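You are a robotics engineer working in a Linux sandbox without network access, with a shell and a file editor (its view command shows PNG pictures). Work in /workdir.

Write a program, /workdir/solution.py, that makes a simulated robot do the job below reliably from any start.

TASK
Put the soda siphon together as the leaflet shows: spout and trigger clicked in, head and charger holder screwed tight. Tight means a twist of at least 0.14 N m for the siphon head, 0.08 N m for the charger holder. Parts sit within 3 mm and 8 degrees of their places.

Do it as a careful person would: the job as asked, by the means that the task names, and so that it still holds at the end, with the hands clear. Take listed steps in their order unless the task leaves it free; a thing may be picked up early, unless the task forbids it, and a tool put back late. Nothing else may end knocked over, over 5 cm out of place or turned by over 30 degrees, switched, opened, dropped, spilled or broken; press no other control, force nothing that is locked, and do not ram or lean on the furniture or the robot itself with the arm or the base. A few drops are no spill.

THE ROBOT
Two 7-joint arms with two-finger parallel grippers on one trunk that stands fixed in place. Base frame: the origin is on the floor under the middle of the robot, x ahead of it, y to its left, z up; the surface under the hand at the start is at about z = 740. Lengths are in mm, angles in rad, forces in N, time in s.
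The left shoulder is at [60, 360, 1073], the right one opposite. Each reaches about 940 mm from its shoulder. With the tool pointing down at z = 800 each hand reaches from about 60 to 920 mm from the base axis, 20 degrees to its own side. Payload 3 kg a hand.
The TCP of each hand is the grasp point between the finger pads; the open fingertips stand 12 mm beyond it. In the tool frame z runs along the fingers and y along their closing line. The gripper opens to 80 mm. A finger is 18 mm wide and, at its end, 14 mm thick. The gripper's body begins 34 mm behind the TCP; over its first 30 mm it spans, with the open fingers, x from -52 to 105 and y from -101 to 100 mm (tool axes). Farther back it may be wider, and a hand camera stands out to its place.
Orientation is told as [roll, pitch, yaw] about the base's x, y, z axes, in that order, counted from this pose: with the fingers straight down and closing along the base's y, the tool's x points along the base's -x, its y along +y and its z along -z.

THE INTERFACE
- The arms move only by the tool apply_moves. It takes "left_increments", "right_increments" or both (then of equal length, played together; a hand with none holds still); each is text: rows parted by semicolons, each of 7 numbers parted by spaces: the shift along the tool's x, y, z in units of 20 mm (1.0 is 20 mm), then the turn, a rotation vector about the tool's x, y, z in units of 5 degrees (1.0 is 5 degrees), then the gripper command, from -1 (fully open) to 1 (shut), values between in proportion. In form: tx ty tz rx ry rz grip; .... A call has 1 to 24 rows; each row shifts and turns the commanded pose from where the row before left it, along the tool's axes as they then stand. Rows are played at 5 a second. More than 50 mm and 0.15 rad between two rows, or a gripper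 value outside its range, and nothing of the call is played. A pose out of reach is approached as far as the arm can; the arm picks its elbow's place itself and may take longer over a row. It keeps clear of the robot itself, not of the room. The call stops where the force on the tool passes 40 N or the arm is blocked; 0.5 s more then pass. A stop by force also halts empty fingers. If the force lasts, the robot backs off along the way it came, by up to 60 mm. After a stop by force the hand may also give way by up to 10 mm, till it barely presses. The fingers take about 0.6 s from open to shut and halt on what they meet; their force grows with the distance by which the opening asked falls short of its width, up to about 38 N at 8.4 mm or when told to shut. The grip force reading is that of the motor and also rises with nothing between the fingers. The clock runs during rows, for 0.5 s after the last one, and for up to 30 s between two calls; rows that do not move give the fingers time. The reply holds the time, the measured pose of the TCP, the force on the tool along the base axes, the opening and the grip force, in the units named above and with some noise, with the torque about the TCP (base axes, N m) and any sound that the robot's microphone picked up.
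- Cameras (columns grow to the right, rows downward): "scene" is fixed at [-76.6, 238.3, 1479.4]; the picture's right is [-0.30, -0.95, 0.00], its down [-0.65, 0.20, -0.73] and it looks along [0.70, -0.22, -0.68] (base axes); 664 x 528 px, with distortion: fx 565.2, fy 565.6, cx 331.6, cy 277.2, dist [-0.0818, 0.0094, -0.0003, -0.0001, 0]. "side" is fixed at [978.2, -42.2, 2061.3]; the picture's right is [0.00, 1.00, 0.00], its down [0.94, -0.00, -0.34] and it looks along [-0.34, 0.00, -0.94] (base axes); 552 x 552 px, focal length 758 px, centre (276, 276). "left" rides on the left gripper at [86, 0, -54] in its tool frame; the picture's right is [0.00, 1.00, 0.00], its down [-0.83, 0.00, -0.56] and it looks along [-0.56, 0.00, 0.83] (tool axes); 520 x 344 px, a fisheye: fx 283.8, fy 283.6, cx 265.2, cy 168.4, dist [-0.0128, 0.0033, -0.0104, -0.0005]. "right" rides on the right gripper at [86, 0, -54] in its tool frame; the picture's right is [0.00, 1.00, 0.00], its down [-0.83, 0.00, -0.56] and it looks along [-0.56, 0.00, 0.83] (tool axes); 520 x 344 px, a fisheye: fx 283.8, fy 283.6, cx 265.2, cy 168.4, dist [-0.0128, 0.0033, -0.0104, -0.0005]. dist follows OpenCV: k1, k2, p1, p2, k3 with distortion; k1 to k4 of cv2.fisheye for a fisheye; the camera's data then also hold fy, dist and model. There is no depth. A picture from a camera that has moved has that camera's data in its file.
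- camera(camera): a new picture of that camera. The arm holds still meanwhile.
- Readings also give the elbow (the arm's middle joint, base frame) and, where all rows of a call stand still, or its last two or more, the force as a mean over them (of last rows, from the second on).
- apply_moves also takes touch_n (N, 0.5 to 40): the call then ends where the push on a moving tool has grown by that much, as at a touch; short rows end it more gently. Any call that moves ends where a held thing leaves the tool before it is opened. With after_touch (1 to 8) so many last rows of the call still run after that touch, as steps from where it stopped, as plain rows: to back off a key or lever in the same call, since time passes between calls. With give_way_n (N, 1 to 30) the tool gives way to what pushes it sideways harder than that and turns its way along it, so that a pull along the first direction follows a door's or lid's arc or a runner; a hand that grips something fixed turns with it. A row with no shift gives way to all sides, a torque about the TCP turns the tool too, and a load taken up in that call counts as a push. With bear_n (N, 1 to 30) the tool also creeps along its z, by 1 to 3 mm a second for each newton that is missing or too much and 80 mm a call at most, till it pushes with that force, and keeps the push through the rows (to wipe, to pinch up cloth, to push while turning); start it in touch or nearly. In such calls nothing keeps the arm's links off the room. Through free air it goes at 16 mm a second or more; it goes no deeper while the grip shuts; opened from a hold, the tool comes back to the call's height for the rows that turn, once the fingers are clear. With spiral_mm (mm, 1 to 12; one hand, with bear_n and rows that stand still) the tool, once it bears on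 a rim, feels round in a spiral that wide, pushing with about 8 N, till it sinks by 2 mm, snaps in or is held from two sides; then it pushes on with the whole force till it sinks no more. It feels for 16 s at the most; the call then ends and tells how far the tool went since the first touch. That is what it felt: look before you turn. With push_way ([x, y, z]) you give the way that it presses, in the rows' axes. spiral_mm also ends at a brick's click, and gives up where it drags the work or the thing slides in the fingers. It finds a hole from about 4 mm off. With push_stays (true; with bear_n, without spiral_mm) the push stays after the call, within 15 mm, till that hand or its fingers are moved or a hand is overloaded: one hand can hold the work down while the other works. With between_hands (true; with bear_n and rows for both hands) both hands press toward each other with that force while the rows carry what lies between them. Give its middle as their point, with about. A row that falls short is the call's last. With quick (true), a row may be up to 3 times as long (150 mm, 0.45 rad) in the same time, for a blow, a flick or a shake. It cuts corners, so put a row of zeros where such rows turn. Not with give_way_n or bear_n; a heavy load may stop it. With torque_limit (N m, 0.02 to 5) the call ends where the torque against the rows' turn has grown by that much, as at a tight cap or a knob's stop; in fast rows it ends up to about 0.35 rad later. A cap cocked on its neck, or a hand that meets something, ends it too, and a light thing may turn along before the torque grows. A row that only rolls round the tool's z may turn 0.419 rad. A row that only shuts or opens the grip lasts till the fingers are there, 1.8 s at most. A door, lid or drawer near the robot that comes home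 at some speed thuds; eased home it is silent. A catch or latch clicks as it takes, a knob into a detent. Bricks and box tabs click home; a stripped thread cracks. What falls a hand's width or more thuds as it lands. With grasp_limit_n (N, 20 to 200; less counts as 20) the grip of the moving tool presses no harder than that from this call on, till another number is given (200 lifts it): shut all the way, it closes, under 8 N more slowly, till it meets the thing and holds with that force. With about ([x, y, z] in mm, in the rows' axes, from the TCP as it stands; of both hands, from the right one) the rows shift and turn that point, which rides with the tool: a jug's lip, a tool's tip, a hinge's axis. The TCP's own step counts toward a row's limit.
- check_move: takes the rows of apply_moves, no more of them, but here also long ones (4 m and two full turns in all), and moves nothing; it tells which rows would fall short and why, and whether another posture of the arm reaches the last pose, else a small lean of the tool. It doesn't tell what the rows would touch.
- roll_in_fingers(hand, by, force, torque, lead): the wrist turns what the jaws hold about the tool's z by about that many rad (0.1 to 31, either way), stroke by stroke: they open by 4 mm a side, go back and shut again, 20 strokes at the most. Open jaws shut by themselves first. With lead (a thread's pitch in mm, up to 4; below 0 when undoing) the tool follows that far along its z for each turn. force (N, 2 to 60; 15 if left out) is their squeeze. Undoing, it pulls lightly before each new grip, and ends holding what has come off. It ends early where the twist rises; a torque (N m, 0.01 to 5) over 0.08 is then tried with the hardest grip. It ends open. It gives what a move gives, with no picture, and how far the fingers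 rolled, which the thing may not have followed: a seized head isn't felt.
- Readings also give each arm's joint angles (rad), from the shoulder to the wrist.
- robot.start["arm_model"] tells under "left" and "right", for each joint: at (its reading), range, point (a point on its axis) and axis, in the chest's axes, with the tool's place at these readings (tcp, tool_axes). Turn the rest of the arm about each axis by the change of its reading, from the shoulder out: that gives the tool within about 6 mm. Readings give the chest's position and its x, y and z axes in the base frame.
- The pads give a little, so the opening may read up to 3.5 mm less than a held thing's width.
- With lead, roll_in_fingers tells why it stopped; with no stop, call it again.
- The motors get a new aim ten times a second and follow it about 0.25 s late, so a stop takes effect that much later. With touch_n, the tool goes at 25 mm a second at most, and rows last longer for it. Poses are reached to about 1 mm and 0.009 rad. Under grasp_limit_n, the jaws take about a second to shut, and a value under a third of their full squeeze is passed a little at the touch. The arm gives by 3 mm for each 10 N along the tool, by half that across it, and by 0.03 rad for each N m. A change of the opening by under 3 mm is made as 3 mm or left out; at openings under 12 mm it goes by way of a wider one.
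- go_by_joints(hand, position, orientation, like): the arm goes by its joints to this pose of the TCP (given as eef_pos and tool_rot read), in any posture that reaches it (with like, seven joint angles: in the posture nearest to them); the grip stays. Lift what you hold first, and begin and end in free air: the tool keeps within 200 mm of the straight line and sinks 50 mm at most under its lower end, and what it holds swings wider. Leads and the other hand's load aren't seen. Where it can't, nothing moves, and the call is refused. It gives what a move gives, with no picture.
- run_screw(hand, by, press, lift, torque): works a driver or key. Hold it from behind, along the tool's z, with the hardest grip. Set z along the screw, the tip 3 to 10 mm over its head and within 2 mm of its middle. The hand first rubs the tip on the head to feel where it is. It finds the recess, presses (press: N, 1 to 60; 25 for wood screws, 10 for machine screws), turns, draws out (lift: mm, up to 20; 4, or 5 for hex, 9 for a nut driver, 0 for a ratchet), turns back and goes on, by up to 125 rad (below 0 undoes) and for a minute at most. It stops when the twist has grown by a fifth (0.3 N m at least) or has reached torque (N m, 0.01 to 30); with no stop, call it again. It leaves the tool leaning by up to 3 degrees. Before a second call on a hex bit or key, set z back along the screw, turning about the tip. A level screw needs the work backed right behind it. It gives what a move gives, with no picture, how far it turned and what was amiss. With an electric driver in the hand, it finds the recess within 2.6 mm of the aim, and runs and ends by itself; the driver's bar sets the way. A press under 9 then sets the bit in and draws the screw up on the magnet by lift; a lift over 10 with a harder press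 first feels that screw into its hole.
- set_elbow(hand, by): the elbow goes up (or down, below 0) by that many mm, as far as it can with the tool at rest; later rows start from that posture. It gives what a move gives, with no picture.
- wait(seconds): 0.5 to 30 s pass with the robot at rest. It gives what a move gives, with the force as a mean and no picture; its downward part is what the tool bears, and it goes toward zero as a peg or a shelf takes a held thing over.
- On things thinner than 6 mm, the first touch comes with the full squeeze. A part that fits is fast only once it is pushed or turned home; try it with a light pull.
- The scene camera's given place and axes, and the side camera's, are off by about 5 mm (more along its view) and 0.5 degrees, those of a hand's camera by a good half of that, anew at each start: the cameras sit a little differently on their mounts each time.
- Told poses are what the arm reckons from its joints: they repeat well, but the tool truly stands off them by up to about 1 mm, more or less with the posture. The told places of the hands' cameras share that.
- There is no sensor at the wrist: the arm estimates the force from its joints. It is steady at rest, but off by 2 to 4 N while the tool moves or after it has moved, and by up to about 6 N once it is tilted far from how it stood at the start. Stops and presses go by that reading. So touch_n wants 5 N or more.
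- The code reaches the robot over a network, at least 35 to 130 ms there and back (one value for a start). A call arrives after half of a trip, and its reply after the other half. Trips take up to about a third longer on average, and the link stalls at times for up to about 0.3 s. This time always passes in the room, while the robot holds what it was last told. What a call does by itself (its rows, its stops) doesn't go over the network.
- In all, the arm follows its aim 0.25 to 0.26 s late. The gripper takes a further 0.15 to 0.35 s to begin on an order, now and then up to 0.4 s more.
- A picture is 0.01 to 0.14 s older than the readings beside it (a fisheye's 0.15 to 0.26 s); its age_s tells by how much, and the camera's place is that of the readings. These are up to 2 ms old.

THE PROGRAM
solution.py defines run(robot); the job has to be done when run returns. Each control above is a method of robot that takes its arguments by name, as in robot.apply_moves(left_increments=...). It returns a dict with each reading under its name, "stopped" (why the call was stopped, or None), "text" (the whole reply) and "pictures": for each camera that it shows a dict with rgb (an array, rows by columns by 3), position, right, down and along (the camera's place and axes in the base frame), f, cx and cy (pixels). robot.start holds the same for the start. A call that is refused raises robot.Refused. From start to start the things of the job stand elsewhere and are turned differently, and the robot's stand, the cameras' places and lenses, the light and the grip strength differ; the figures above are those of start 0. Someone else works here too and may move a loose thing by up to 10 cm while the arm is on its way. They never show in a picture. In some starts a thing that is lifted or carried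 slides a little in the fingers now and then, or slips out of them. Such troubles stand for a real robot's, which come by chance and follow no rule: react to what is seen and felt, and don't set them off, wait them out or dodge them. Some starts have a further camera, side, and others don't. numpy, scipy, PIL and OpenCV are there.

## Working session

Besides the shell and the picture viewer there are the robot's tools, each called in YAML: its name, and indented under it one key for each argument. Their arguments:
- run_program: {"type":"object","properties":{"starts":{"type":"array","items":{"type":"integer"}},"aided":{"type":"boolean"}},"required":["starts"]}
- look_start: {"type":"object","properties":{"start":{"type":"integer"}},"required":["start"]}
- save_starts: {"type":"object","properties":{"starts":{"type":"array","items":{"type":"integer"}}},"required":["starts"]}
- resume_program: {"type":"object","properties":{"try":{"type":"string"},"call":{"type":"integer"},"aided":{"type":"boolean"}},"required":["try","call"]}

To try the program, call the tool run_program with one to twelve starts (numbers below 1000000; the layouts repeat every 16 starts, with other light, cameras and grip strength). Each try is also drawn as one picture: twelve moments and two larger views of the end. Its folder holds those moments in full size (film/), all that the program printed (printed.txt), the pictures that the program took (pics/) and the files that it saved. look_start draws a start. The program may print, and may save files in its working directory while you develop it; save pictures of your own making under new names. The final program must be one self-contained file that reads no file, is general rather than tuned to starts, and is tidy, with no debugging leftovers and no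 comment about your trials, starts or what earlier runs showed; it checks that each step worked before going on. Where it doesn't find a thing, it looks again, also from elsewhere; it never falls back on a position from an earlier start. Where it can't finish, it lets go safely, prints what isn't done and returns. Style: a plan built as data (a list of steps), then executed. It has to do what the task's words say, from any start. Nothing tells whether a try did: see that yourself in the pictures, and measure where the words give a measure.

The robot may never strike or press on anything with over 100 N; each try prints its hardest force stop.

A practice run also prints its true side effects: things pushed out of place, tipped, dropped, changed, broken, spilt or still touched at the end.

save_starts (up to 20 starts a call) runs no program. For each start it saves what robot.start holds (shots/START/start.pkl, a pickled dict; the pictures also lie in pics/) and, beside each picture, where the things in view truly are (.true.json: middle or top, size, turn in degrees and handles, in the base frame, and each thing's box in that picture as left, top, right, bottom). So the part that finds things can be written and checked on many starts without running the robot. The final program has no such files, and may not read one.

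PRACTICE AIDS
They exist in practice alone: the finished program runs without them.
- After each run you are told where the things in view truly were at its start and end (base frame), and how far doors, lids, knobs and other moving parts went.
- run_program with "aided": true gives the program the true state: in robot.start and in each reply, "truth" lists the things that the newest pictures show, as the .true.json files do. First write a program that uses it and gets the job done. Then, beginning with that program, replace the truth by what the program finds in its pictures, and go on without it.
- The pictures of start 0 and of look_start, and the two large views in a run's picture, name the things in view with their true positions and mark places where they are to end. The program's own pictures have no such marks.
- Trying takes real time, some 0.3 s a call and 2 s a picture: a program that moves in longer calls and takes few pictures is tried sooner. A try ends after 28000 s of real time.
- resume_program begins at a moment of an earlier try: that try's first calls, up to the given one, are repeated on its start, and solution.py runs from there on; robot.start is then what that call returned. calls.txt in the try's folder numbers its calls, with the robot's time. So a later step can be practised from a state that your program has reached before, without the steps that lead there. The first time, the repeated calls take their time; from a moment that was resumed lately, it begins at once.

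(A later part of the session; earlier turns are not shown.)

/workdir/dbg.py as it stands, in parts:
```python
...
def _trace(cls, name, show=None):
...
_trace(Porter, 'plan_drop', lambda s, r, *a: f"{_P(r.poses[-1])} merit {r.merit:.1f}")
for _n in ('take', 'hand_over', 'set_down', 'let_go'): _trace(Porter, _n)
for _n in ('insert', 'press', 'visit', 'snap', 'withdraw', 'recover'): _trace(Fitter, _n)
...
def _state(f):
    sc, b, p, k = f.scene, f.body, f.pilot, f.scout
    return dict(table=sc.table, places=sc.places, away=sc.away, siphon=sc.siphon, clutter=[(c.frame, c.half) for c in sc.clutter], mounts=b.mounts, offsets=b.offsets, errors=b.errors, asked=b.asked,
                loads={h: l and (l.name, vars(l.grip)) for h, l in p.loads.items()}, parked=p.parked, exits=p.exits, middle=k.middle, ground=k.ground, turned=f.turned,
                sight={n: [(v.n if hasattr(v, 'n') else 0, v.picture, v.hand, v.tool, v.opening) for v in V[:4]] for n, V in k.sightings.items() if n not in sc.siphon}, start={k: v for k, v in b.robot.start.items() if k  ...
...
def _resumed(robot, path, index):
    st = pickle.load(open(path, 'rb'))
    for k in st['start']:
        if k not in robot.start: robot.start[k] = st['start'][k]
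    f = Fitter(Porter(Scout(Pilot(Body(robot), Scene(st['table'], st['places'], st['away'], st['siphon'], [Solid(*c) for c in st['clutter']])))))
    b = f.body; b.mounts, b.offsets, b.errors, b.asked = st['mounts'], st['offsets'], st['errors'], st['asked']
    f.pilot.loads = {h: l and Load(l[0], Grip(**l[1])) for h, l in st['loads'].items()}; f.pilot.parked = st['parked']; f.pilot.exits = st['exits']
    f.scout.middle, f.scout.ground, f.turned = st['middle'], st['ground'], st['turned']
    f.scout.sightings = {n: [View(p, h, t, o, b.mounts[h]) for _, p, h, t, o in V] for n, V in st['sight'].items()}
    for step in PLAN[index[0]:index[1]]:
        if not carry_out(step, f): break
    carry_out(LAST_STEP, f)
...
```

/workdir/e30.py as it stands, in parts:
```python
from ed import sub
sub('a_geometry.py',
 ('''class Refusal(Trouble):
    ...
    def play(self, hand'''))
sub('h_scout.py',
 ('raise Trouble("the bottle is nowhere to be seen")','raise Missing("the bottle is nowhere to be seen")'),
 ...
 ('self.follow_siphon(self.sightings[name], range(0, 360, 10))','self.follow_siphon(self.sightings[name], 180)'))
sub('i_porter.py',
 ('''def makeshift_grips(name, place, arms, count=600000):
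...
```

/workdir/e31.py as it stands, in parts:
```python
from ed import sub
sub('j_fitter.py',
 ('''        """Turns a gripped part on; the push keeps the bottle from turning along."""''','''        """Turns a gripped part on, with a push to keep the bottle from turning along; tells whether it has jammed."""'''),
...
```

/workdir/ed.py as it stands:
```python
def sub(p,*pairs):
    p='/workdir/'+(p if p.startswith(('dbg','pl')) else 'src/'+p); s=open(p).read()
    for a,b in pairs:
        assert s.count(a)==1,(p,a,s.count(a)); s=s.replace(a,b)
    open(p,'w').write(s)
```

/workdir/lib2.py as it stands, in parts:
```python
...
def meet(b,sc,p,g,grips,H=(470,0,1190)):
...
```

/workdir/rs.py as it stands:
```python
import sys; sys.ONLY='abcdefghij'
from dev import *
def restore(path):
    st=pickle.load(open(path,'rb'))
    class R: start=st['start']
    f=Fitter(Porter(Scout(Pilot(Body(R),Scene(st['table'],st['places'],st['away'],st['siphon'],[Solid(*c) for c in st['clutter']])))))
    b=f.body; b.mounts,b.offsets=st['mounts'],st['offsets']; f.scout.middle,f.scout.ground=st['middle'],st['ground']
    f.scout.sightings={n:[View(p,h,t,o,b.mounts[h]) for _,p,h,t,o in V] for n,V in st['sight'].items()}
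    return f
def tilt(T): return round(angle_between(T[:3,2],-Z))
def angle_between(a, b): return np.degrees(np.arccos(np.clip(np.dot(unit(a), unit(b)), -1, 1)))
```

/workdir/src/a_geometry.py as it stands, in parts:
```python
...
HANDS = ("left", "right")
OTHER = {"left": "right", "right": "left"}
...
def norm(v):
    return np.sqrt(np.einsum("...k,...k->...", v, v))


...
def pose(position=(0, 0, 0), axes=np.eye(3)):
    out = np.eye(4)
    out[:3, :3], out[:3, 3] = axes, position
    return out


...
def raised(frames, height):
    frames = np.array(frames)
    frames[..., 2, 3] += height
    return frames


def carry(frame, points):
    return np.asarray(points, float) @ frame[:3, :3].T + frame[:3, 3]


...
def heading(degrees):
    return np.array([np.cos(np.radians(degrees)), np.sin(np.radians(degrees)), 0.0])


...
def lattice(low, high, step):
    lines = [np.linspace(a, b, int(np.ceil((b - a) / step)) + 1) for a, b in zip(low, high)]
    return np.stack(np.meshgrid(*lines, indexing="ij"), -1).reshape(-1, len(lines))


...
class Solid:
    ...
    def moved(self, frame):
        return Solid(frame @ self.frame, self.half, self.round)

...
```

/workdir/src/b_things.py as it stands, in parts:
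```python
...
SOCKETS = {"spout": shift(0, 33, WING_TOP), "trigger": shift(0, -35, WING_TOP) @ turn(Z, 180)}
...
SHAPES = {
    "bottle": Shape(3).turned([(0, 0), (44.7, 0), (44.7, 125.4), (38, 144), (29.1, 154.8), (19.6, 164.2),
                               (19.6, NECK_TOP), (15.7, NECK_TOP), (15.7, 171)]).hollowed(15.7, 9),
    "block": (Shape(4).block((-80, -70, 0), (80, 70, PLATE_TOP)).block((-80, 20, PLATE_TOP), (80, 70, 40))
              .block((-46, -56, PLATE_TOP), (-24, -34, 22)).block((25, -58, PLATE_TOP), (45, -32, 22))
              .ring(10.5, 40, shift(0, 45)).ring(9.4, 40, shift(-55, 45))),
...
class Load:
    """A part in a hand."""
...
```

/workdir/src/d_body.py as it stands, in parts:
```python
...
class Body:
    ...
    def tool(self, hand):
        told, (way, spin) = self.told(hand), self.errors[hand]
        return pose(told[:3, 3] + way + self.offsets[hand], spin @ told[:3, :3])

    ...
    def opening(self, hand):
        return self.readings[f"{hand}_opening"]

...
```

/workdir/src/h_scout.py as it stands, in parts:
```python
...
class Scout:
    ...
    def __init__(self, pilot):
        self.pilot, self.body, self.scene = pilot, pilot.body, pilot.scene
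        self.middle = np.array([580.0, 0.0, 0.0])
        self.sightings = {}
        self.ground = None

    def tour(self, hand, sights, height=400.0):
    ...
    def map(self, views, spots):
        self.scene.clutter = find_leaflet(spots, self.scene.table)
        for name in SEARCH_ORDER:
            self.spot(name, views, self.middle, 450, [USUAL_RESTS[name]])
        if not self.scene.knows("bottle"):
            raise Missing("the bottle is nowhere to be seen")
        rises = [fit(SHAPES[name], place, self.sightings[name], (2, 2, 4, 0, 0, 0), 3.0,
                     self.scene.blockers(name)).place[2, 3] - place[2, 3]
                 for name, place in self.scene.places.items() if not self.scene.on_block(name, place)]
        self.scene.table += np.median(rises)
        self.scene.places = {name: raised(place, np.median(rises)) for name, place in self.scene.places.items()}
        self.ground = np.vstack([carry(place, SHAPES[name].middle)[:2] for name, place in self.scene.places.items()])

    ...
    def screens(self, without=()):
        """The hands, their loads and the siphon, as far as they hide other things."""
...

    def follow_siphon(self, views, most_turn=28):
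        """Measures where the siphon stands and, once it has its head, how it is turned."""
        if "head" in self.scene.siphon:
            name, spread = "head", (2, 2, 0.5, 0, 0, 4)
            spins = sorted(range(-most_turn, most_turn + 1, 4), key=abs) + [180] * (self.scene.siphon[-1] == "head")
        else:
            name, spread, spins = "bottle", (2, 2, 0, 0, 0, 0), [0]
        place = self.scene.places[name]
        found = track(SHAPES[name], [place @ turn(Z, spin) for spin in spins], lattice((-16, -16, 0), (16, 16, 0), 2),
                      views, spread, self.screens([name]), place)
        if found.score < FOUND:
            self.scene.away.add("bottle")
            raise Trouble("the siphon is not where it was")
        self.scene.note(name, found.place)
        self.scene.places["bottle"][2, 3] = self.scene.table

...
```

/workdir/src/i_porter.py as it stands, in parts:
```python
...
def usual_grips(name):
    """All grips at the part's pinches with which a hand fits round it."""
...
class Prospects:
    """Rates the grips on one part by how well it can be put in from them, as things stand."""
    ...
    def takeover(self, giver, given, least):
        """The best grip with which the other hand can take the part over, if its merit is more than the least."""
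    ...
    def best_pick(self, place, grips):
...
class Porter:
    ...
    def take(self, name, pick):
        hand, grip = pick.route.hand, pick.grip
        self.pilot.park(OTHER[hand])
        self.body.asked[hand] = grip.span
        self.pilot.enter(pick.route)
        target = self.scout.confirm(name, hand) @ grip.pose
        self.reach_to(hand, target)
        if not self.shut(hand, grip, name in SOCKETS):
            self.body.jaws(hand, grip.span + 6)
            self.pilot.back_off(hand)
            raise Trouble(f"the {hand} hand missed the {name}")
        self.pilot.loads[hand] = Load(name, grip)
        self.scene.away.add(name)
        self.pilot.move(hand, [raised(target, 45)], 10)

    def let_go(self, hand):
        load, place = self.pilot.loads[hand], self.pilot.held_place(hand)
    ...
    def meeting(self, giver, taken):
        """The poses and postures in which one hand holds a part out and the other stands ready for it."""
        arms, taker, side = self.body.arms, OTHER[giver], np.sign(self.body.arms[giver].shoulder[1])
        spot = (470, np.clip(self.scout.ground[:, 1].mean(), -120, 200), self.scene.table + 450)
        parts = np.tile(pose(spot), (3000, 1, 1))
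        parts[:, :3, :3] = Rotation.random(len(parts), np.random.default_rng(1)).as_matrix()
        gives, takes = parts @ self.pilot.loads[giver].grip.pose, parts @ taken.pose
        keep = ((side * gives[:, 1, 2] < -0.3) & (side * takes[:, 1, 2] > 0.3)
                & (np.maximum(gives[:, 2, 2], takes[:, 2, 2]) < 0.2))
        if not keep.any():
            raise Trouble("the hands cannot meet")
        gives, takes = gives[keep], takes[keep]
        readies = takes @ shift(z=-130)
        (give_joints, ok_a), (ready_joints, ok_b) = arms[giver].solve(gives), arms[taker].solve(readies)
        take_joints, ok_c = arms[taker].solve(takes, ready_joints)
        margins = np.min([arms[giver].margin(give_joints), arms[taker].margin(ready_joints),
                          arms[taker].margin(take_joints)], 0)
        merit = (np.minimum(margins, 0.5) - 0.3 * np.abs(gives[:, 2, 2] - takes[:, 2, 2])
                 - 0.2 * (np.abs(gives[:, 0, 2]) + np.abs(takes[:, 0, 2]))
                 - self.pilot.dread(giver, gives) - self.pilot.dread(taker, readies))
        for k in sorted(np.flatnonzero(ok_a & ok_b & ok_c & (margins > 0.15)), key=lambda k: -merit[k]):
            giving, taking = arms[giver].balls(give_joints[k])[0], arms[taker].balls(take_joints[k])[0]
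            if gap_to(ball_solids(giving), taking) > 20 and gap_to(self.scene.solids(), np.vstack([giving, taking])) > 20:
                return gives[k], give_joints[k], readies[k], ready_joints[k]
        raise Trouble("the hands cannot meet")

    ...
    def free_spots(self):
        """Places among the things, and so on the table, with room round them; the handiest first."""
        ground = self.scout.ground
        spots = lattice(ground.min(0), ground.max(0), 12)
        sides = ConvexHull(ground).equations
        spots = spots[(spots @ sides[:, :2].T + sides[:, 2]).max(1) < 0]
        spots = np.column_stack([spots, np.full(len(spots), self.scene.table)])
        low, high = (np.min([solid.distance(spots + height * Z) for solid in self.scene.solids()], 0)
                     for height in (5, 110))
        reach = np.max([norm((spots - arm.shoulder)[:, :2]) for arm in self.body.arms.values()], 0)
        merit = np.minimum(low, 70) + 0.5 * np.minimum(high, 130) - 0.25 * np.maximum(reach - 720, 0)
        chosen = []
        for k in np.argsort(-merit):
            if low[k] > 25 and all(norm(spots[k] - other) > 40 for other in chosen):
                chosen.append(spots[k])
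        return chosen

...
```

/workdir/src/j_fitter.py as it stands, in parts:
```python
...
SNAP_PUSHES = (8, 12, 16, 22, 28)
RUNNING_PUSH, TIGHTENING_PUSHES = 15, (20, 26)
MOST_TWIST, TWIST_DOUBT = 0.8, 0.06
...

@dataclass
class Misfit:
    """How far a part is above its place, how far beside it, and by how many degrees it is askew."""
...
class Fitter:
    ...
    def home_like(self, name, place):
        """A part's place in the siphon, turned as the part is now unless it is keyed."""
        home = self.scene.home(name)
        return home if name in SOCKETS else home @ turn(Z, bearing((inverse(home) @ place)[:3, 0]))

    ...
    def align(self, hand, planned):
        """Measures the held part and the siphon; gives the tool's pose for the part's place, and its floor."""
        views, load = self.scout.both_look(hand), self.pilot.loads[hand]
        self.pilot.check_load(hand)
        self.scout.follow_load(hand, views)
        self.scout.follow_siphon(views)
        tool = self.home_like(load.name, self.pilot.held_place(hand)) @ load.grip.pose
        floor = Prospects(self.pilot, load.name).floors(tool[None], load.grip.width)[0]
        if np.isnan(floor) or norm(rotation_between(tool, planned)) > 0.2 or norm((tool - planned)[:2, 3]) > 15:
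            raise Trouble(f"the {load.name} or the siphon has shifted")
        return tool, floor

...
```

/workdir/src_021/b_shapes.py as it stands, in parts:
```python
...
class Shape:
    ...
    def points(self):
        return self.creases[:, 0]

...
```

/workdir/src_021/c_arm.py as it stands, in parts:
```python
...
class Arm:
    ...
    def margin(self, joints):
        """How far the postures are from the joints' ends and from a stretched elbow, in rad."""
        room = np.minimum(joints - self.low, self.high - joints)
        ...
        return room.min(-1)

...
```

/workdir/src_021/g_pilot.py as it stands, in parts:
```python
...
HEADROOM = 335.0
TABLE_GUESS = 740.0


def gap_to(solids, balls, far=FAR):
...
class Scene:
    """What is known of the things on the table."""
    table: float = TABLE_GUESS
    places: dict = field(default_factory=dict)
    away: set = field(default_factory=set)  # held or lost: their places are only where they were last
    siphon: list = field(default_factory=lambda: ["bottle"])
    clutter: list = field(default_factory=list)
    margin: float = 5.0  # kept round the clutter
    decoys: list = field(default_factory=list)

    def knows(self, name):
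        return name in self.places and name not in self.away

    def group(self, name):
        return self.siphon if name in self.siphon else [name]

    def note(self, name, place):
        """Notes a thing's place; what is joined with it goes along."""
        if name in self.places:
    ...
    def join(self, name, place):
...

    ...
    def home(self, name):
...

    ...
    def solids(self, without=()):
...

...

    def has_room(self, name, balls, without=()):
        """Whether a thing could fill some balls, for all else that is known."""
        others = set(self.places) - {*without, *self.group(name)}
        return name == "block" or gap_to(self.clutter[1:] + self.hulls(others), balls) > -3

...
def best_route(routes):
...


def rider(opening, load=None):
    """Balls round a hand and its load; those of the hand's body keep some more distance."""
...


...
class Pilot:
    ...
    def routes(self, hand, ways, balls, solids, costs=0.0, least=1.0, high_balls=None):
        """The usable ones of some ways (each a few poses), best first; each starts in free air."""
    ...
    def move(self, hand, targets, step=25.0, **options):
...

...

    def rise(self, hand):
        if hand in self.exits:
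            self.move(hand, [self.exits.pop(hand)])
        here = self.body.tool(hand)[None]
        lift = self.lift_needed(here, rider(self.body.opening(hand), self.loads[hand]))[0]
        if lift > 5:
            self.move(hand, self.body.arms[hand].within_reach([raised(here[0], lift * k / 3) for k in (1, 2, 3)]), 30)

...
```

View /workdir/mo1.png

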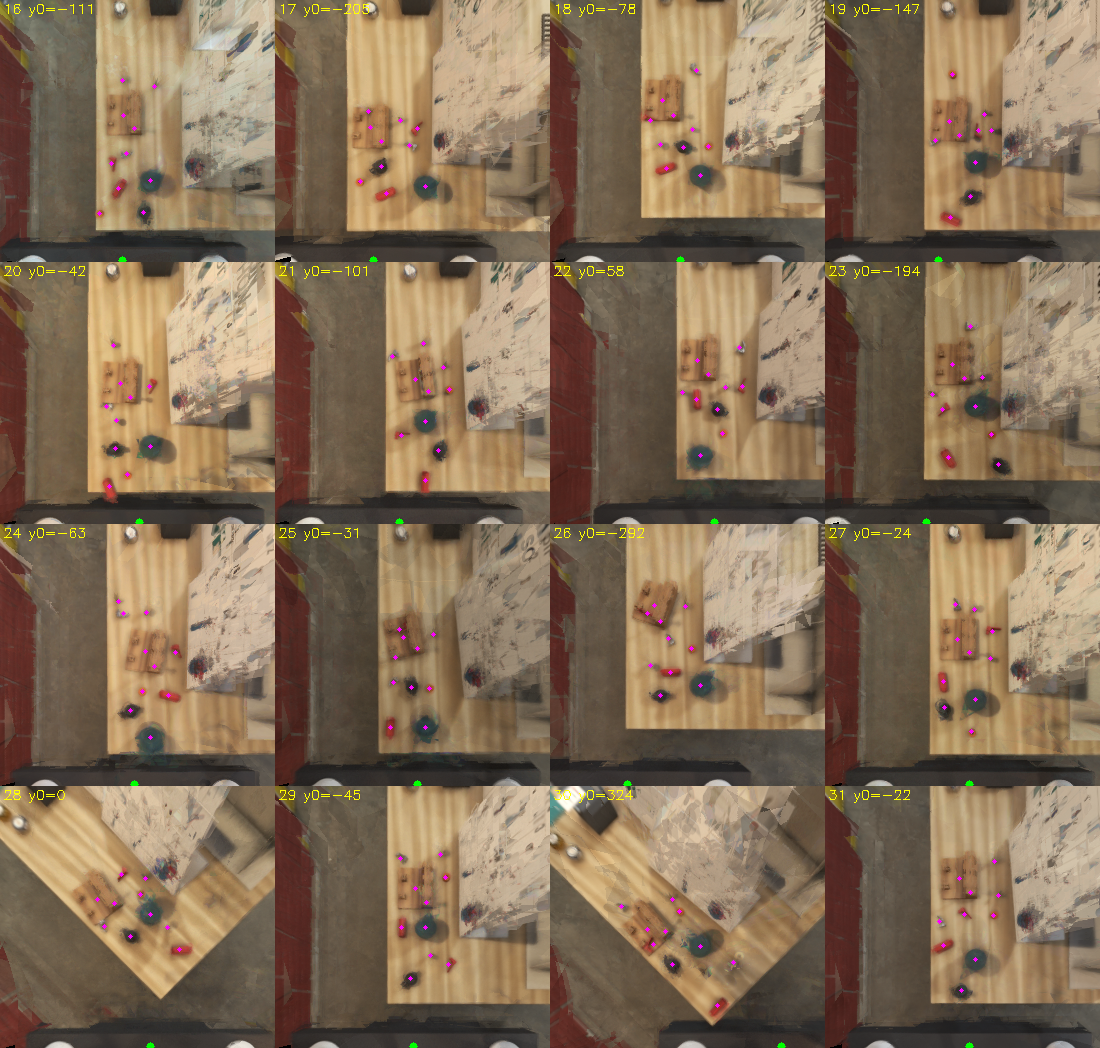

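```bash
cd /workdir && cat src/f_finder.py; sed -n '/^def best_of/,$p' src/e_vision.py
```

```text
# ---------------------------------------------------------------- finding things in pictures

FOUND = 0.36
NEAREST, FARTHEST = 150.0, 1020.0


def paint(name, looks):
    """How much some pixels look like the thing, from 0 to 1."""
    low, high = np.array(PAINTS[name], np.float32).T
    return np.prod(np.clip(0.5 + np.minimum(looks - low, high - looks) / np.float32(PAINT_BLUR), 0, 1), -1)


def judged(name, found, views, blockers):
    """A fit, marked down where the colour inside its outline is not the thing's."""
    points = carry(found.place, SHAPES[name].balls[:, :3])
    looks = np.concatenate([sample(view.looks, view.project(points[view.shows(points, blockers)])) for view in views])
    agreement = paint(name, looks).mean() if len(looks) else 0.0
    return Fit(found.place, found.score * min(1.0, 0.4 + 2 * agreement))


def likely_spots(name, rest, views, middle, radius):
    """The places round a middle where the pictures agree on the thing's colour, best first."""
    shape, step = SHAPES[name], 4.0
    line = np.arange(-radius, radius + step, step)
    spots = (middle + np.dstack([*np.meshgrid(line, line), np.zeros((len(line),) * 2)])).astype(np.float32)
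    top = carry(rest, shape.points)[:, 2].max()
    total = np.zeros(spots.shape[:2] + (2,)) + [0, 1]
    for view in views:
        image = np.dstack([paint(name, view.looks) * view.free, view.free])
        for height in (0.5 * top, 0.85 * top):
            total += sample(image, view.project(spots + np.float32(height * Z)))
    agreed, width = total[..., 0] / total[..., 1], max(np.median(shape.size) / 4, 6) / step
    agreed = ndimage.gaussian_filter(agreed, 0.7 * width) - 0.8 * ndimage.gaussian_filter(agreed, 2.5 * width)
    peaks = (agreed == ndimage.maximum_filter(agreed, int(4 * max(width, 3)) + 1)) & (agreed > 0.15 * agreed.max())
    return spots[peaks][np.argsort(-agreed[peaks])].astype(float)


def nearest_views(views, point, blockers, count=8):
    showing = [view for view in views if view.shows(point[None], blockers)[0]]
    return sorted(showing, key=lambda view: norm(view.eye - point))[:count]


def slide(shape, starts, views, shifts, step, blockers):
    """Each start, shifted to where its outline matches the pictures best; the best of them first."""
    marks, totals = np.zeros((len(starts), len(shifts))), np.full(len(starts), 1.0)
    for view in views:
        blur = 0.35 * step * view.focal[0] / norm(view.eye - starts[0][:3, 3])
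        grain = cv2.GaussianBlur(view.grain, (0, 0), blur)
        for index, start in enumerate(starts):
            outline = view.outline(shape, start, blockers)
            points, pixels, normals, weights = (column[::max(1, len(column) // 60)] for column in outline)
            slopes = view.project(carry(start, points)[:, None] + np.eye(3)) - pixels[:, None]
            wanted = np.column_stack([normals[:, 0] ** 2 - normals[:, 1] ** 2, 2 * normals[:, 0] * normals[:, 1]])
            marks[index] += np.einsum("psk,pk->s", sample(grain, pixels[:, None] + shifts @ slopes),
                                      wanted * weights[:, None])
            totals[index] += weights.sum()
    return [pose(shifts[marks[k].argmax()]) @ starts[k] for k in np.argsort(-marks.max(1) / totals)]


def track(shape, starts, shifts, views, spread, blockers, pivot=None):
    """Fits a shape where it was, at the first start, unless another start or a shift of it fits clearly better."""
    still = fit(shape, starts[0], views, spread, 4.0, blockers, pivot)
    moved = best_of(fit(shape, start, views, spread, 3.0, blockers, pivot)
                    for start in slide(shape, starts, views, shifts, 2.0, blockers)[:2])
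    return moved if moved.score > still.score + 0.03 else still


def spins_unseen(name, place):
    return name in ROUND and abs(place[2, 2]) > 0.9


def freedom(name, place, scene):
    """How far a loose thing may be off a guess: on the block, or off the table, it may be raised or lean."""
    spin = 0 if spins_unseen(name, place) else 6
    if scene.on_block(name, place) or carry(place, SHAPES[name].points)[:, 2].min() > scene.table + 5:
        return 3, 3, 4, 6, 6, spin
    return 3, 3, 0.3, 0, 0, spin


def examine(name, rests, spot, views, scene):
    """The best fit of a thing near a spot."""
    shape, blockers = SHAPES[name], scene.blockers(name)
    views = nearest_views(views, spot + carry(rests[0], shape.middle), blockers)
    if len(views) < 2:
        return best_of([])
    radius = 10 + 0.4 * np.ptp(carry(rests[0], shape.points)[:, :2], axis=0).max()
    step = max(3.0, radius / 11)
    starts = [pose(spot) @ turn(Z, yaw) @ rest for rest in rests
              for yaw in ([0] if spins_unseen(name, rest) else range(0, 360, 15))]
    shifts = lattice((-radius, -radius, 0), (radius, radius, 0), step)
    if any(scene.on_block(name, start) for start in starts):
        shifts = np.vstack([shifts, shifts + PLATE_TOP * Z])
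    fits = (fit(shape, start, views, freedom(name, start, scene), 4.0, blockers)
            for start in slide(shape, starts, views[:5], shifts, step, blockers)[:4])
    found = best_of(found for found in fits if scene.may_be_at(name, found.place))
    if found.score > 0:
        found = fit(shape, found.place, views, freedom(name, found.place, scene), 3.0, blockers)
    return judged(name, found, views, blockers)


def find(name, ups, views, scene, middle, radius):
    """The best fit of a thing that lies with one of some sides up, within a radius of a middle."""
    rests = [SHAPES[name].resting(up) for up in ups]
    spots = likely_spots(name, rests[0], views, np.r_[middle[:2], scene.table], radius)
    spots = [spot for spot in spots
             if NEAREST < spot[0] < FARTHEST and scene.has_room(name, np.r_[spot + 12 * Z, 3][None], ["block"])]
    return best_of(examine(name, rests, spot, views, scene) for spot in spots[:4 if name == "bottle" else 7])


def find_leaflet(spots, table):
    """Solids for the leaning leaflet and for the unseen room behind it."""
    spots = spots[spots[:, 2] > table + 15]
    if len(spots) < 50:
        return []
    corners = spots[np.random.default_rng(0).integers(len(spots), size=(400, 3))]
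    normals = unit(np.cross(corners[:, 1] - corners[:, 0], corners[:, 2] - corners[:, 0]))
    near = np.abs(normals @ spots.T - np.sum(normals * corners[:, 0], 1)[:, None]) < 3
    sheet = spots[near[(near.sum(1) * (np.abs(np.abs(normals[:, 2]) - 0.5) < 0.35)).argmax()]]
    if len(sheet) < 50:
        return []
    middle = sheet.mean(0)
    normal = np.linalg.svd(sheet - middle, full_matrices=False)[2][2]
    axes = axes_zy(normal * np.sign(normal[2]), Z)
    foot = middle - axes[:, 1] * (middle[2] - table) / axes[2, 1]
    ends = np.percentile((sheet - foot) @ axes[:, 0], (0.5, 99.5))
    far = norm(foot[:2] + np.outer(ends, axes[:2, 0])).argmax()
    low, high = ends + np.where(np.arange(2) == far, 300, 32) * (-1, 1)
    depth, height = LEAFLET_LENGTH * norm(axes[:2, 1]), LEAFLET_LENGTH * axes[2, 1]
    level = pose(foot, axes_zy(Z, axes[:, 1]))
    return [box((low, 0, -60), (high, LEAFLET_LENGTH, 1), pose(foot, axes)),
            box((low, depth, 0), (high, 1000, height), level),
            box((low - 200, depth + 60, 0), (high + 200, 1000, height), level)]
def best_of(fits):
    return max(fits, key=lambda found: found.score, default=Fit(np.eye(4), 0.0))


def nearest_edges(view, pixels, normals, reach):
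    """For each edge point, the offset to the best edge close by, and how good that edge is."""
    offsets = np.arange(-np.ceil(2 * reach) - 1, np.ceil(2 * reach) + 1.1, 0.5)
    strength = view.contrast(pixels, normals, offsets)
    before, middle, after = strength[:, :-2], strength[:, 1:-1], strength[:, 2:]
    peaks = offsets[1:-1] + 0.25 * (after - before) / np.maximum(2 * middle - before - after, 1e-9)
    merit = np.where((middle >= before) & (middle > after), middle ** 2 / (middle ** 2 + 0.06 ** 2), 0)
    peaks = np.where(merit > 0, peaks, 0)
    best = (merit * middle ** 0.3 * np.exp(-0.5 * (peaks / reach) ** 2)).argmax(1)
    rows = np.arange(len(best))
    return peaks[rows, best], merit[rows, best]


def fit(shape, start, views, spread, reach=4.0, blockers=(), pivot=None):
    """Moves a shape until its edges lie on those of the pictures.

    spread says how far it may shift (mm) and turn (degrees), along the base's axes or those of pivot.
    """
    pivot = pose(carry(start, shape.middle)) if pivot is None else pivot
    scale = np.array(spread, float) * np.r_[np.ones(3), np.radians(np.ones(3))]
    rest = inverse(pivot) @ start

    def placed(amounts):
        return pivot @ nudge(amounts * scale) @ rest

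    amounts, score = np.zeros(6), 0.0
    for width in np.r_[np.geomspace(max(reach, 1.0), 1.0, 5), 1.0, 1.0]:
        place = placed(amounts)
        tried = np.array([placed(amounts + 0.01 * axis) for axis in np.eye(6)])
        rows = []
        for view in views:
            points, pixels, normals, weights = view.outline(shape, place, blockers)
            if len(points) > 5:
                moved = view.project(points @ tried[:, :3, :3].transpose(0, 2, 1) + tried[:, None, :3, 3])
                slopes = np.sum((moved - pixels) * normals, -1).T / 0.01
                rows.append((slopes, *nearest_edges(view, pixels, normals, width), weights))
        if not rows:
            return Fit(start, 0.0)
        slopes, offsets, merit, weights = (np.concatenate(column) for column in zip(*rows))
        score = float(np.sum(weights * merit * np.exp(-0.5 * offsets ** 2)) / weights.sum())
        step = np.zeros(6)
        for _ in range(4):
            trust = weights * merit / (1 + ((offsets - slopes @ step) / (0.8 * width)) ** 2) ** 2 / width ** 2
            step = np.linalg.solve((slopes.T * trust) @ slopes + np.eye(6), (slopes.T * trust) @ offsets - amounts)
        amounts = amounts + step
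    return Fit(placed(amounts), score)


# ---------------------------------------------------------------- calibration of the hand cameras

def match_views(views):
    """Pairs of rays that show the same spot: the two views' numbers, the two rays and their accuracy."""
    finder = cv2.SIFT_create(nfeatures=900, contrastThreshold=0.02)
    found = []
    for view in views:
        spots, marks = finder.detectAndCompute(cv2.cvtColor(view.rgb, cv2.COLOR_RGB2GRAY), view.free.astype(np.uint8))
        if len(spots) < 8:
            found.append(None)
            continue
        found.append((view.rays(np.array([spot.pt for spot in spots]) - 0.25),
                      np.sqrt(marks / marks.sum(1, keepdims=True)), np.array([spot.size for spot in spots])))
    pairs = []
    for i, j in itertools.combinations([k for k, item in enumerate(found) if item], 2):
        base = views[j].eye - views[i].eye
        if not 40 < norm(base) < 450:
            continue
        (rays_i, marks_i, size_i), (rays_j, marks_j, size_j) = found[i], found[j]
        planes = unit(np.cross(base, rays_i @ views[i].frame[:3, :3].T))
        alike = np.where(np.abs(planes @ views[j].frame[:3, :3] @ rays_j.T) < 0.08, marks_i @ marks_j.T, 0)
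        best = alike.argmax(1)
        second, first = np.sqrt(np.maximum(2 - 2 * np.sort(alike, 1)[:, -2:], 0)).T
        keep = np.flatnonzero((first < 0.75 * second) & (first < 0.49) & (alike.argmax(0)[best] == np.arange(len(best))))
        accuracy = (0.25 + 0.02 * (size_i[keep] + size_j[best[keep]])) / views[i].focal[0]
        pairs.append((np.full(len(keep), i), np.full(len(keep), j), rays_i[keep], rays_j[best[keep]], accuracy))
    if not pairs:
        raise Trouble("the pictures have nothing in common")
    return [np.concatenate(column) for column in zip(*pairs)]


def calibrate(views):
    """Finds how each camera sits on its hand and how far the two arms' readings disagree.

    Also gives the spots in space that the pictures agree on.
    """
    first, second, rays_a, rays_b, accuracy = match_views(views)
    side = np.array([HANDS.index(view.hand) for view in views])
    told = np.array([view.tool @ CAMERA_MOUNT for view in views])
    mount_spread = np.array([4, 4, 4, 0.008, 0.008, 0.008])
    view_spread = np.array([0.15, 0.15, 0.15, 0.0003, 0.0003, 0.0003])

    def mounts(values):
        return np.array([nudge(six * mount_spread) for six in values[:12].reshape(2, 6)])

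    def sight_lines(values):
        frames, own = told @ mounts(values)[side], values[15:].reshape(-1, 6) * view_spread
        eyes = frames[:, :3, 3] + np.outer(side - 0.5, values[12:15]) + own[:, :3]
        axes = Rotation.from_rotvec(own[:, 3:]).as_matrix() @ frames[:, :3, :3]
        return (eyes[first], np.einsum("nab,nb->na", axes[first], rays_a),
                eyes[second], np.einsum("nab,nb->na", axes[second], rays_b))

    def misses(values):
        eye_a, a, eye_b, b = sight_lines(values)
        base = unit(eye_b - eye_a)
        across_a, across_b = np.cross(base, a), np.cross(base, b)
        return np.sum(across_a * b, 1) / np.hypot(norm(across_a), norm(across_b)) / accuracy

    values = np.zeros(15 + 6 * len(views))
    for index, width in enumerate((20, 8, 4, 2, 1.5, 1.5, 1.5, 1.5)):
        miss = misses(values)
        if index in (0, 3):
            slopes = np.column_stack([(misses(values + 1e-3 * axis) - miss) / 1e-3 for axis in np.eye(len(values))])
        weighted = slopes.T / (1 + (miss / width) ** 2) ** 2 / 3
        values -= np.linalg.solve(weighted @ slopes + np.eye(len(values)), weighted @ miss + values)
    eye_a, a, eye_b, b = sight_lines(values)
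    normal = np.cross(a, b)
    depth = np.sum(np.cross(eye_b - eye_a, b) * normal, 1) / np.maximum(norm(normal) ** 2, 1e-9)
    good = (np.abs(misses(values)) < 2) & (norm(normal) > 0.2) & (depth > 80)
    return (dict(zip(HANDS, CAMERA_MOUNT @ mounts(values))), dict(zip(HANDS, np.outer((-0.5, 0.5), values[12:15]))),
            (eye_a + depth[:, None] * a)[good])
```

```bash
cd /workdir && cat > e32.py <<'E'
from ed import sub
sub('a_geometry.py',
 ('''@dataclass
class Solid:''','''def depth_among(others, points):
    """How far some points lie inside the outline of others, seen from above."""
    sides = ConvexHull(others[:, :2]).equations
    return -(points[..., :2] @ sides[:, :2].T + sides[:, 2]).max(-1)


@dataclass
class Solid:'''))
sub('g_pilot.py',
 ('''TABLE_GUESS = 740.0
''','''TABLE_GUESS = 740.0
WELL_INSIDE = 170.0
'''),
 ('''    decoys: list = field(default_factory=list)
''','''    decoys: list = field(default_factory=list)
    ground: np.ndarray = None  # where the things were found, and so where there is table
'''),
 ('''    def has_room(self''','''    def brink(self, points):
        """How near some points are to where the table may end: 1 by the outermost things, 0 well inside."""
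        known = np.vstack([self.ground] + [solid.balls(30)[:, :3] for solid in self.clutter[:1]])
        return np.maximum(1 - depth_among(known, points) / WELL_INSIDE, 0)

    def has_room(self'''),
 ('''    def rise(self, hand):''','''    def draw_in(self, hand):
        """Carries a part away from the table's edge, as far as there is room, before it is taken higher."""
        here, balls = self.body.tool(hand), rider(self.body.opening(hand), self.loads[hand])
        steps = np.array([length * heading(way) + height * Z for length in (50, 110, 170)
                          for way in range(0, 360, 30) for height in (25, 90)])
        costs = 12 * (self.scene.brink(here[:3, 3] + steps) - self.scene.brink(here[:3, 3])) + norm(steps) / 100
        ways = [[pose(share * step) @ here for share in np.linspace(1, 0.06, 8)] for step in steps[costs < 0]]
        if ways and (route := best_route(self.routes(hand, ways, balls, self.scene.solids(), costs[costs < 0], 10))):
            self.move(hand, [route.poses[1]])

    def rise(self, hand):'''))
sub('h_scout.py',
 ('''        self.ground = None
''',''),
 ('''        self.ground = np.vstack([carry(place, SHAPES[name].middle)[:2] for name, place in self.scene.places.items()])''',
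  '''        self.scene.ground = np.array([carry(place, SHAPES[name].middle) for name, place in self.scene.places.items()])'''))
sub('i_porter.py',
 ('''        self.pilot.move(hand, [raised(target, 45)], 10)
''','''        self.pilot.move(hand, [raised(target, 45)], 10)
        self.pilot.draw_in(hand)
'''),
 ('''        spot = (470, np.clip(self.scout.ground[:, 1].mean(), -120, 200), self.scene.table + 450)
        parts = np.tile(pose(spot), (3000, 1, 1))
''','''        spots = lattice((470, -200, 450), (530, 200, 450), 20) + self.scene.table * Z
        parts = np.tile(pose(spots[(self.scene.brink(spots) + norm(spots[:, :2]) / 400).argmin()]), (3000, 1, 1))
'''),
 ('''        ground = self.scout.ground
        spots = lattice(ground.min(0), ground.max(0), 12)
        sides = ConvexHull(ground).equations
        spots = spots[(spots @ sides[:, :2].T + sides[:, 2]).max(1) < 0]
''','''        ground = self.scene.ground[:, :2]
        spots = lattice(ground.min(0), ground.max(0), 12)
        spots = spots[depth_among(ground, spots) > 0]
'''),
 ('''        merit = np.minimum(low, 70) + 0.5 * np.minimum(high, 130) - 0.25 * np.maximum(reach - 720, 0)
''','''        merit = (np.minimum(low, 70) + 0.5 * np.minimum(high, 130) - 0.25 * np.maximum(reach - 720, 0)
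                 - 50 * self.scene.brink(spots) ** 2)
'''))
sub('j_fitter.py', ('15, (20, 26)','15, (19, 24)'),
 ('''        self.scout.follow_siphon(views)
        place = raised(self.home_like(name, self.scene.places[name]), height)
''','''        self.scout.follow_siphon(views, covers=[solid.moved(self.scene.home(name)) for solid in SHAPES[name].core])
        place = raised(self.home_like(name, self.scene.places[name]), height)
'''))
sub('h_scout.py', ('def follow_siphon(self, views, most_turn=28):','def follow_siphon(self, views, most_turn=28, covers=()):'),
 ('views, spread, self.screens([name]), place)','views, spread, [*self.screens([name]), *covers], place)'))
sub('dbg.py', ('ground=k.ground','ground=sc.ground'), ("f.scout.middle, f.scout.ground, f.turned = st['middle'], st['ground'], st['turned']","f.scout.middle, f.scene.ground, f.turned = st['middle'], np.c_[st['ground'][:, :2], np.full(len(st['ground']), 750.)], st['turned']"),
 ("for _n in ('take',", "_trace(Pilot, 'draw_in', lambda s, r, h: f'{s.body.tool(h)[:3,3]} brink {s.scene.brink(s.body.tool(h)[:3,3]):.2f}')\nfor _n in ('take',"))
E
python3 e32.py; sed -i "s/f.scout.middle,f.scout.ground=st\['middle'\],st\['ground'\]/f.scout.middle,f.scene.ground=st['middle'],np.c_[st['ground'][:,:2],np.full(len(st['ground']),750.)]/" rs.py; sed -n '/^class Shape/,$p' src/b_shapes.py | head -90
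```

```text
class Shape:
    """A rigid body of blocks and turned pieces."""

    def __init__(self, spacing=2.0):
        self.spacing = spacing
        self.hull = []
        self.core = []
        self.creases = np.zeros((0, 4, 3))
        self.flanks = np.zeros((0, 9))

    def crease(self, frame, points, *directions):
        """Adds edge points, with the edge's direction and the normals of the faces on both sides."""
        rows = [carry(frame, points)] + [np.broadcast_to(d, np.shape(points)) @ frame[:3, :3].T for d in directions]
        self.creases = np.concatenate([self.creases, np.stack(rows, 1)])

    def block(self, low, high, frame=np.eye(4), solid=True):
        corners, axes = np.array([low, high], float), np.eye(3)
        for along, i, j in itertools.product(range(3), (0, 1), (0, 1)):
            length = high[along] - low[along]
            u, v = (along + 1) % 3, (along + 2) % 3
            if length > 0 and all(k or high[w] > low[w] for k, w in ((i, u), (j, v))):
                points = (np.outer(low[along] + length * spaced(length, self.spacing), axes[along])
                          + corners[i, u] * axes[u] + corners[j, v] * axes[v])
                faces = (axes[u] * (2 * i - 1), axes[v] * (2 * j - 1)) if solid else (Z, Z)
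                self.crease(frame, points, axes[along], *faces)
        if solid:
            self.hull.append(box(low, high, frame))
            self.core.append(self.hull[-1])
        return self

    def slot(self, middle, size):
        """The rim of a square hole in a top face."""
        half = np.array([size[0], size[1], 0]) / 2
        return self.block(middle - half, middle + half, solid=False)

    def ring(self, radius, z, frame=np.eye(4), faces=((0, 1), (0, 1))):
        angles = 2 * np.pi * spaced(2 * np.pi * radius, self.spacing)
        out = np.column_stack([np.cos(angles), np.sin(angles), 0 * angles])
        self.crease(frame, radius * out + z * Z, np.cross(Z, out), *[r * out + up * Z for r, up in faces])
        return self

    def turned(self, profile, frame=np.eye(4)):
        """A piece turned about z; its profile (radius, z) runs round the outside from bottom to top."""
        profile = np.array(profile, float)
        normals = unit(np.diff(profile, axis=0)[:, ::-1] * [1, -1])
        for corner, before, after in zip(profile[1:], normals, normals[1:]):
            self.ring(*corner, frame, (before, after))
        for a, b, normal in zip(profile, profile[1:], normals):
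            if b[1] > a[1]:
                self.hull.append(cylinder(max(a[0], b[0]), a[1], b[1], frame))
                self.core.append(cylinder(min(a[0], b[0]), a[1], b[1], frame))
                rows = [np.r_[carry(frame, z * Z), frame[:3, 2], r, normal]
                        for r, z in a + np.outer(spaced(norm(b - a), self.spacing), b - a)]
                self.flanks = np.vstack([self.flanks, rows])
        return self

    def hollowed(self, radius, depth):
        """Lets its top piece be looked into."""
        piece = self.core.pop()
        outer, top = piece.half[0], piece.frame[2, 3] + piece.half[2]
        self.core.append(cylinder(outer, top - 2 * piece.half[2], top - depth))
        self.core += [box((radius, -0.32 * outer, top - depth - 1), (outer - 1, 0.32 * outer, top), turn(Z, angle))
                      for angle in range(0, 360, 36)]
        return self

    def edges(self, eye):
        """The edges seen from a point in the shape's frame: points, directions, and which are outlines."""
        points, along, one, other = self.creases.transpose(1, 0, 2)
        sight = unit(eye - points)
        facing = np.stack([np.sum(one * sight, 1), np.sum(other * sight, 1)])
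        agree = np.sum(one * other, 1)
        outline = (facing.max(0) > 0) & (facing.min(0) <= 0)
        seen = outline | ((facing.min(0) > 0.15) & ((agree < 0.8) | (agree > 0.9999)))
        found = [(points[seen], along[seen], outline[seen])]
        centre, axis, (radius, out, up) = self.flanks[:, :3], self.flanks[:, 3:6], self.flanks[:, 6:].T
        height = np.sum((eye - centre) * axis, 1)
        flat = eye - centre - height[:, None] * axis
        cosine = (radius - up * height / out) / np.maximum(norm(flat), 1e-6)
        seen = np.abs(cosine) < 0.98
        for side in (-1, 1):
            sine = side * np.sqrt(np.maximum(1 - cosine ** 2, 0))
            spoke = cosine[:, None] * unit(flat) + sine[:, None] * np.cross(axis, unit(flat))
            found.append(((centre + radius[:, None] * spoke)[seen], (out[:, None] * axis - up[:, None] * spoke)[seen],
                          seen[seen]))
        points, along, outline = (np.concatenate(column) for column in zip(*found))
        seen = np.ones(len(points), bool)
        for solid in self.core:
            seen &= ~solid.hides(points, eye)
        return points[seen], along[seen], outline[seen]
```

```bash
cd /workdir && cat > di1.py <<'E'
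from rs import *
np.set_printoptions(precision=0,suppress=True)
import re
for s in map(int,sys.argv[1:]):
    fs=glob.glob(f'runs/02[13]_start{s}/state*.pkl') or glob.glob(f'runs/019_start{s}/state*.pkl')
    if not fs: continue
    p=min(fs,key=lambda x:int(re.search(r'state(\d+)',x)[1]))
    try: f=restore(p)
    except Exception as e: print(s,'x',e); continue
    out=[]; meet=[]
    for n in ('sleeve','seal','head','spout','trigger','charger','holder'):
        if not f.scene.knows(n): continue
        pr=Prospects(f.pilot,n); pk=pr.best_pick(f.scene.places[n],usual_grips(n))
        if not pk.route: continue
        h=pk.route.hand; here=raised(pk.route.poses[-1],45); went=[here]
        f.body.tool=lambda hh: here; f.body.opening=lambda hh: pk.grip.width
        f.pilot.loads[h]=Load(n,pk.grip); f.scene.away.add(n); f.pilot.move=lambda hh,t: went.append(t[0])
        t=time.time(); f.pilot.draw_in(h); t=time.time()-t
        out.append(f"{n[:3]} {f.scene.brink(here[:3,3]):.1f}>{f.scene.brink(went[-1][:3,3]):.1f}")
        if n in SOCKETS:
            g=next(g for g in usual_grips(n) if not g.final and g.width<12 and pr.takeover(h,g,-np.inf)[0])
            for hh in HANDS:
                f.pilot.loads={k:None for k in HANDS}; f.pilot.loads[hh]=Load(n,g); tk=pr.takeover(hh,g,-np.inf)[0]
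                if tk:
                    try: m=f.porter.meeting(hh,tk); meet.append(f"{min(f.body.arms[hh].margin(m[1]),f.body.arms[OTHER[hh]].margin(m[3])):.2f}"); sp=m[0][:3,3]
                    except Trouble: meet.append('X')
        f.pilot.loads={k:None for k in HANDS}; f.scene.away.discard(n)
    print(s,' '.join(out),f'{t:.1f}s | meet',sp,f'{f.scene.brink(sp):.1f}',' '.join(meet),'| spots',' '.join(f'{f.scene.brink(x):.1f}' for x in f.porter.free_spots()[:8]),flush=True)
E
(python3 di1.py 16 17 18 19 20 21 22 23 > di_a.txt 2>&1 &  python3 di1.py 24 25 26 27 28 29 30 31 > di_b.txt 2>&1; wait); cat di_a.txt di_b.txt
```

```text
16 sle 1.0>0.1 sea 1.0>0.7 hea 1.0>0.7 spo 0.7>0.5 tri 1.0>0.6 cha 0.4>0.0 hol 0.6>0.5 0.1s | meet [ 493. -133. 1187.] 0.0 0.74 0.58 0.74 0.57 | spots 0.1 0.2 0.1 0.3 0.2 0.5 0.7 0.3
17 sle 1.0>0.1 sea 1.0>0.5 hea 0.6>0.4 spo 0.1>0.0 tri 0.0>0.0 cha 0.3>0.0 hol 1.1>0.5 0.2s | meet [ 533. -113. 1187.] 0.2 0.73 0.66 0.80 0.66 | spots 0.4 0.2 0.6 0.2 0.4 0.7 1.0 0.6
18 sle 1.0>0.0 sea 0.4>0.1 hea 0.5>0.1 tri 1.1>0.9 cha 0.1>0.0 hol 1.1>0.6 0.2s | meet [ 524.  -92. 1193.] 0.6 0.83 0.62 | spots 0.2 0.4 0.0 0.0 0.3 0.2 0.6 0.5
19 sle 0.0>0.0 sea 1.0>0.4 hea 0.8>0.7 spo 1.1>0.9 cha 0.0>0.0 hol 1.1>0.7 0.2s | meet [ 521. -150. 1193.] 0.2 0.94 | spots 0.9 0.9 0.9 0.7 0.7 0.7 1.0 0.0
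20 sle 0.8>0.2 sea 1.0>0.7 hea 0.8>0.6 tri 0.0>0.0 cha 1.0>0.1 hol 1.0>0.9 0.1s | meet [ 525.  -33. 1194.] 0.2 0.79 0.71 | spots 0.2 0.3 0.0 0.5 0.7 0.5 0.6 0.3
21 sle 0.6>0.0 sea 0.0>0.0 hea 0.6>0.4 spo 0.9>0.6 tri 1.2>0.8 cha 0.0>0.0 hol 0.9>0.6 0.1s | meet [ 510. -173. 1184.] 0.1 0.73 0.63 0.85 0.78 | spots 0.0 0.9 0.8 0.7 0.3 0.0 0.0 0.2
22 sle 0.1>0.0 sea 0.7>0.1 hea 0.3>0.0 cha 1.0>0.1 hol 0.8>0.4 0.2s | meet [ 510. -173. 1184.] 0.8  | spots 0.1 0.3 0.8 0.4 0.5 0.1 0.2 0.3
23 sle 0.2>0.0 sea 0.4>0.2 hea 1.0>0.2 tri 0.7>0.7 cha 1.0>0.4 hol 1.1>0.5 0.3s | meet [ 513. -213. 1186.] 0.1 0.50 0.64 | spots 0.6 0.6 0.7 0.4 0.7 0.5 1.0 0.8
Traceback (most recent call last):
  File "/workdir/di1.py", line 28, in <module>
    print(s,' '.join(out),f'{t:.1f}s | meet',sp,f'{f.scene.brink(sp):.1f}',' '.join(meet),'| spots',' '.join(f'{f.scene.brink(x):.1f}' for x in f.porter.free_spots()[:8]),flush=True)
                                             ^^
NameError: name 'sp' is not defined. Did you mean: 'np'?
```

```bash
cd /workdir && sed -i 's/t=time.time(); f.pilot.draw_in(h); t=time.time()-t/f.body.tool=lambda hh: went[-1]; t=time.time(); [f.pilot.draw_in(h) for _ in range(3)]; t=time.time()-t/; s/out.append(f"{n\[:3\]} .*/out.append(n[:3]+" "+">".join(f"{f.scene.brink(w[:3,3]):.1f}@{w[2,3]-740:.0f}" for w in went))/; s/out=\[\]; meet=\[\]/out=[]; meet=[]; sp=np.zeros(3)/' di1.py; (python3 di1.py 16 18 19 20 22 > di_a.txt 2>&1 &  python3 di1.py 24 25 26 28 30 31 > di_b.txt 2>&1; wait); cat di_a.txt di_b.txt
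```

```text
16 sle 1.0@114>0.1@139>0.0@164 sea 1.0@62>0.7@152>0.2@242>0.0@267 hea 1.0@76>0.7@166>0.2@256>0.0@281 spo 0.7@61>0.5@151>0.0@176 tri 1.0@59>0.6@84>0.4@174>0.1@264 cha 0.4@98>0.0@123 hol 0.6@64>0.5@154>0.2@244>0.0@269 0.6s | meet [ 493. -133. 1187.] 0.0 0.74 0.58 0.74 0.57 | spots 0.1 0.2 0.1 0.3 0.2 0.5 0.7 0.3
18 sle 1.0@115>0.0@205 sea 0.4@60>0.1@85>0.0@110 hea 0.5@80>0.1@170>0.0@195 tri 1.1@73>0.9@163>0.3@253>0.0@278 cha 0.1@97>0.0@122 hol 1.1@63>0.6@153>0.0@243 0.7s | meet [ 524.  -92. 1193.] 0.6 0.83 0.62 | spots 0.2 0.4 0.0 0.0 0.3 0.2 0.6 0.5
19 sle 0.0@115 sea 1.0@62>0.4@87>0.0@177 hea 0.8@75>0.7@100>0.5@190>0.3@280 spo 1.1@66>0.9@91>0.2@181>0.0@206 cha 0.0@97 hol 1.1@63>0.7@153>0.3@243>0.0@268 0.4s | meet [ 521. -150. 1193.] 0.2 0.94 | spots 0.9 0.9 0.9 0.7 0.7 0.7 1.0 0.0
20 sle 0.8@114>0.2@204>0.0@229 sea 1.0@61>0.7@151>0.3@241>0.0@266 hea 0.8@80>0.6@105 tri 0.0@61 cha 1.0@97>0.1@122>0.0@147 hol 1.0@63>0.9@88 0.3s | meet [ 525.  -33. 1194.] 0.2 0.79 0.71 | spots 0.2 0.3 0.0 0.5 0.7 0.5 0.6 0.3
22 sle 0.1@115>0.0@140 sea 0.7@61>0.1@151>0.0@176 hea 0.3@79>0.0@104>0.0@129 cha 1.0@98>0.1@188>0.0@213 hol 0.8@67>0.4@157>0.0@182 0.5s | meet [0. 0. 0.] 3.2  | spots 0.1 0.3 0.8 0.4 0.5 0.1 0.2 0.3
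24 sle 0.4@114>0.0@139 sea 0.7@61>0.4@86>0.2@111>0.0@136 hea 1.0@75 cha 1.0@98>0.2@188>0.0@213 hol 0.5@64>0.2@89 0.7s | meet [0. 0. 0.] 2.3  | spots 0.1 0.5 0.0 0.5 0.4 0.5 0.9 0.3
25 sle 1.0@124>0.7@214>0.1@239>0.0@264 sea 0.2@61>0.0@86 hea 0.6@75>0.3@100>0.1@125>0.0@150 spo 0.9@60>0.1@150>0.0@175 cha 0.3@97>0.0@122 hol 1.1@63 0.0s | meet [ 533.  -73. 1187.] 0.1 0.70 0.66 | spots 0.1 0.4 0.3 0.8 0.6 0.3 0.2 0.2
26 sle 1.0@113>0.1@138>0.0@163 sea 0.1@59>0.0@84 hea 1.0@74>0.9@164>0.3@189>0.0@214 spo 0.5@59>0.0@149 cha 0.3@96>0.0@121 hol 0.6@62>0.4@87 0.2s | meet [ 533. -193. 1186.] 0.7 0.86 0.66 | spots 0.4 0.1 1.0 0.7 0.3 0.2 0.8 0.3
Traceback (most recent call last):
  File "/workdir/di1.py", line 21, in <module>
    g=next(g for g in usual_grips(n) if not g.final and g.width<12 and pr.takeover(h,g,-np.inf)[0])
StopIteration
```

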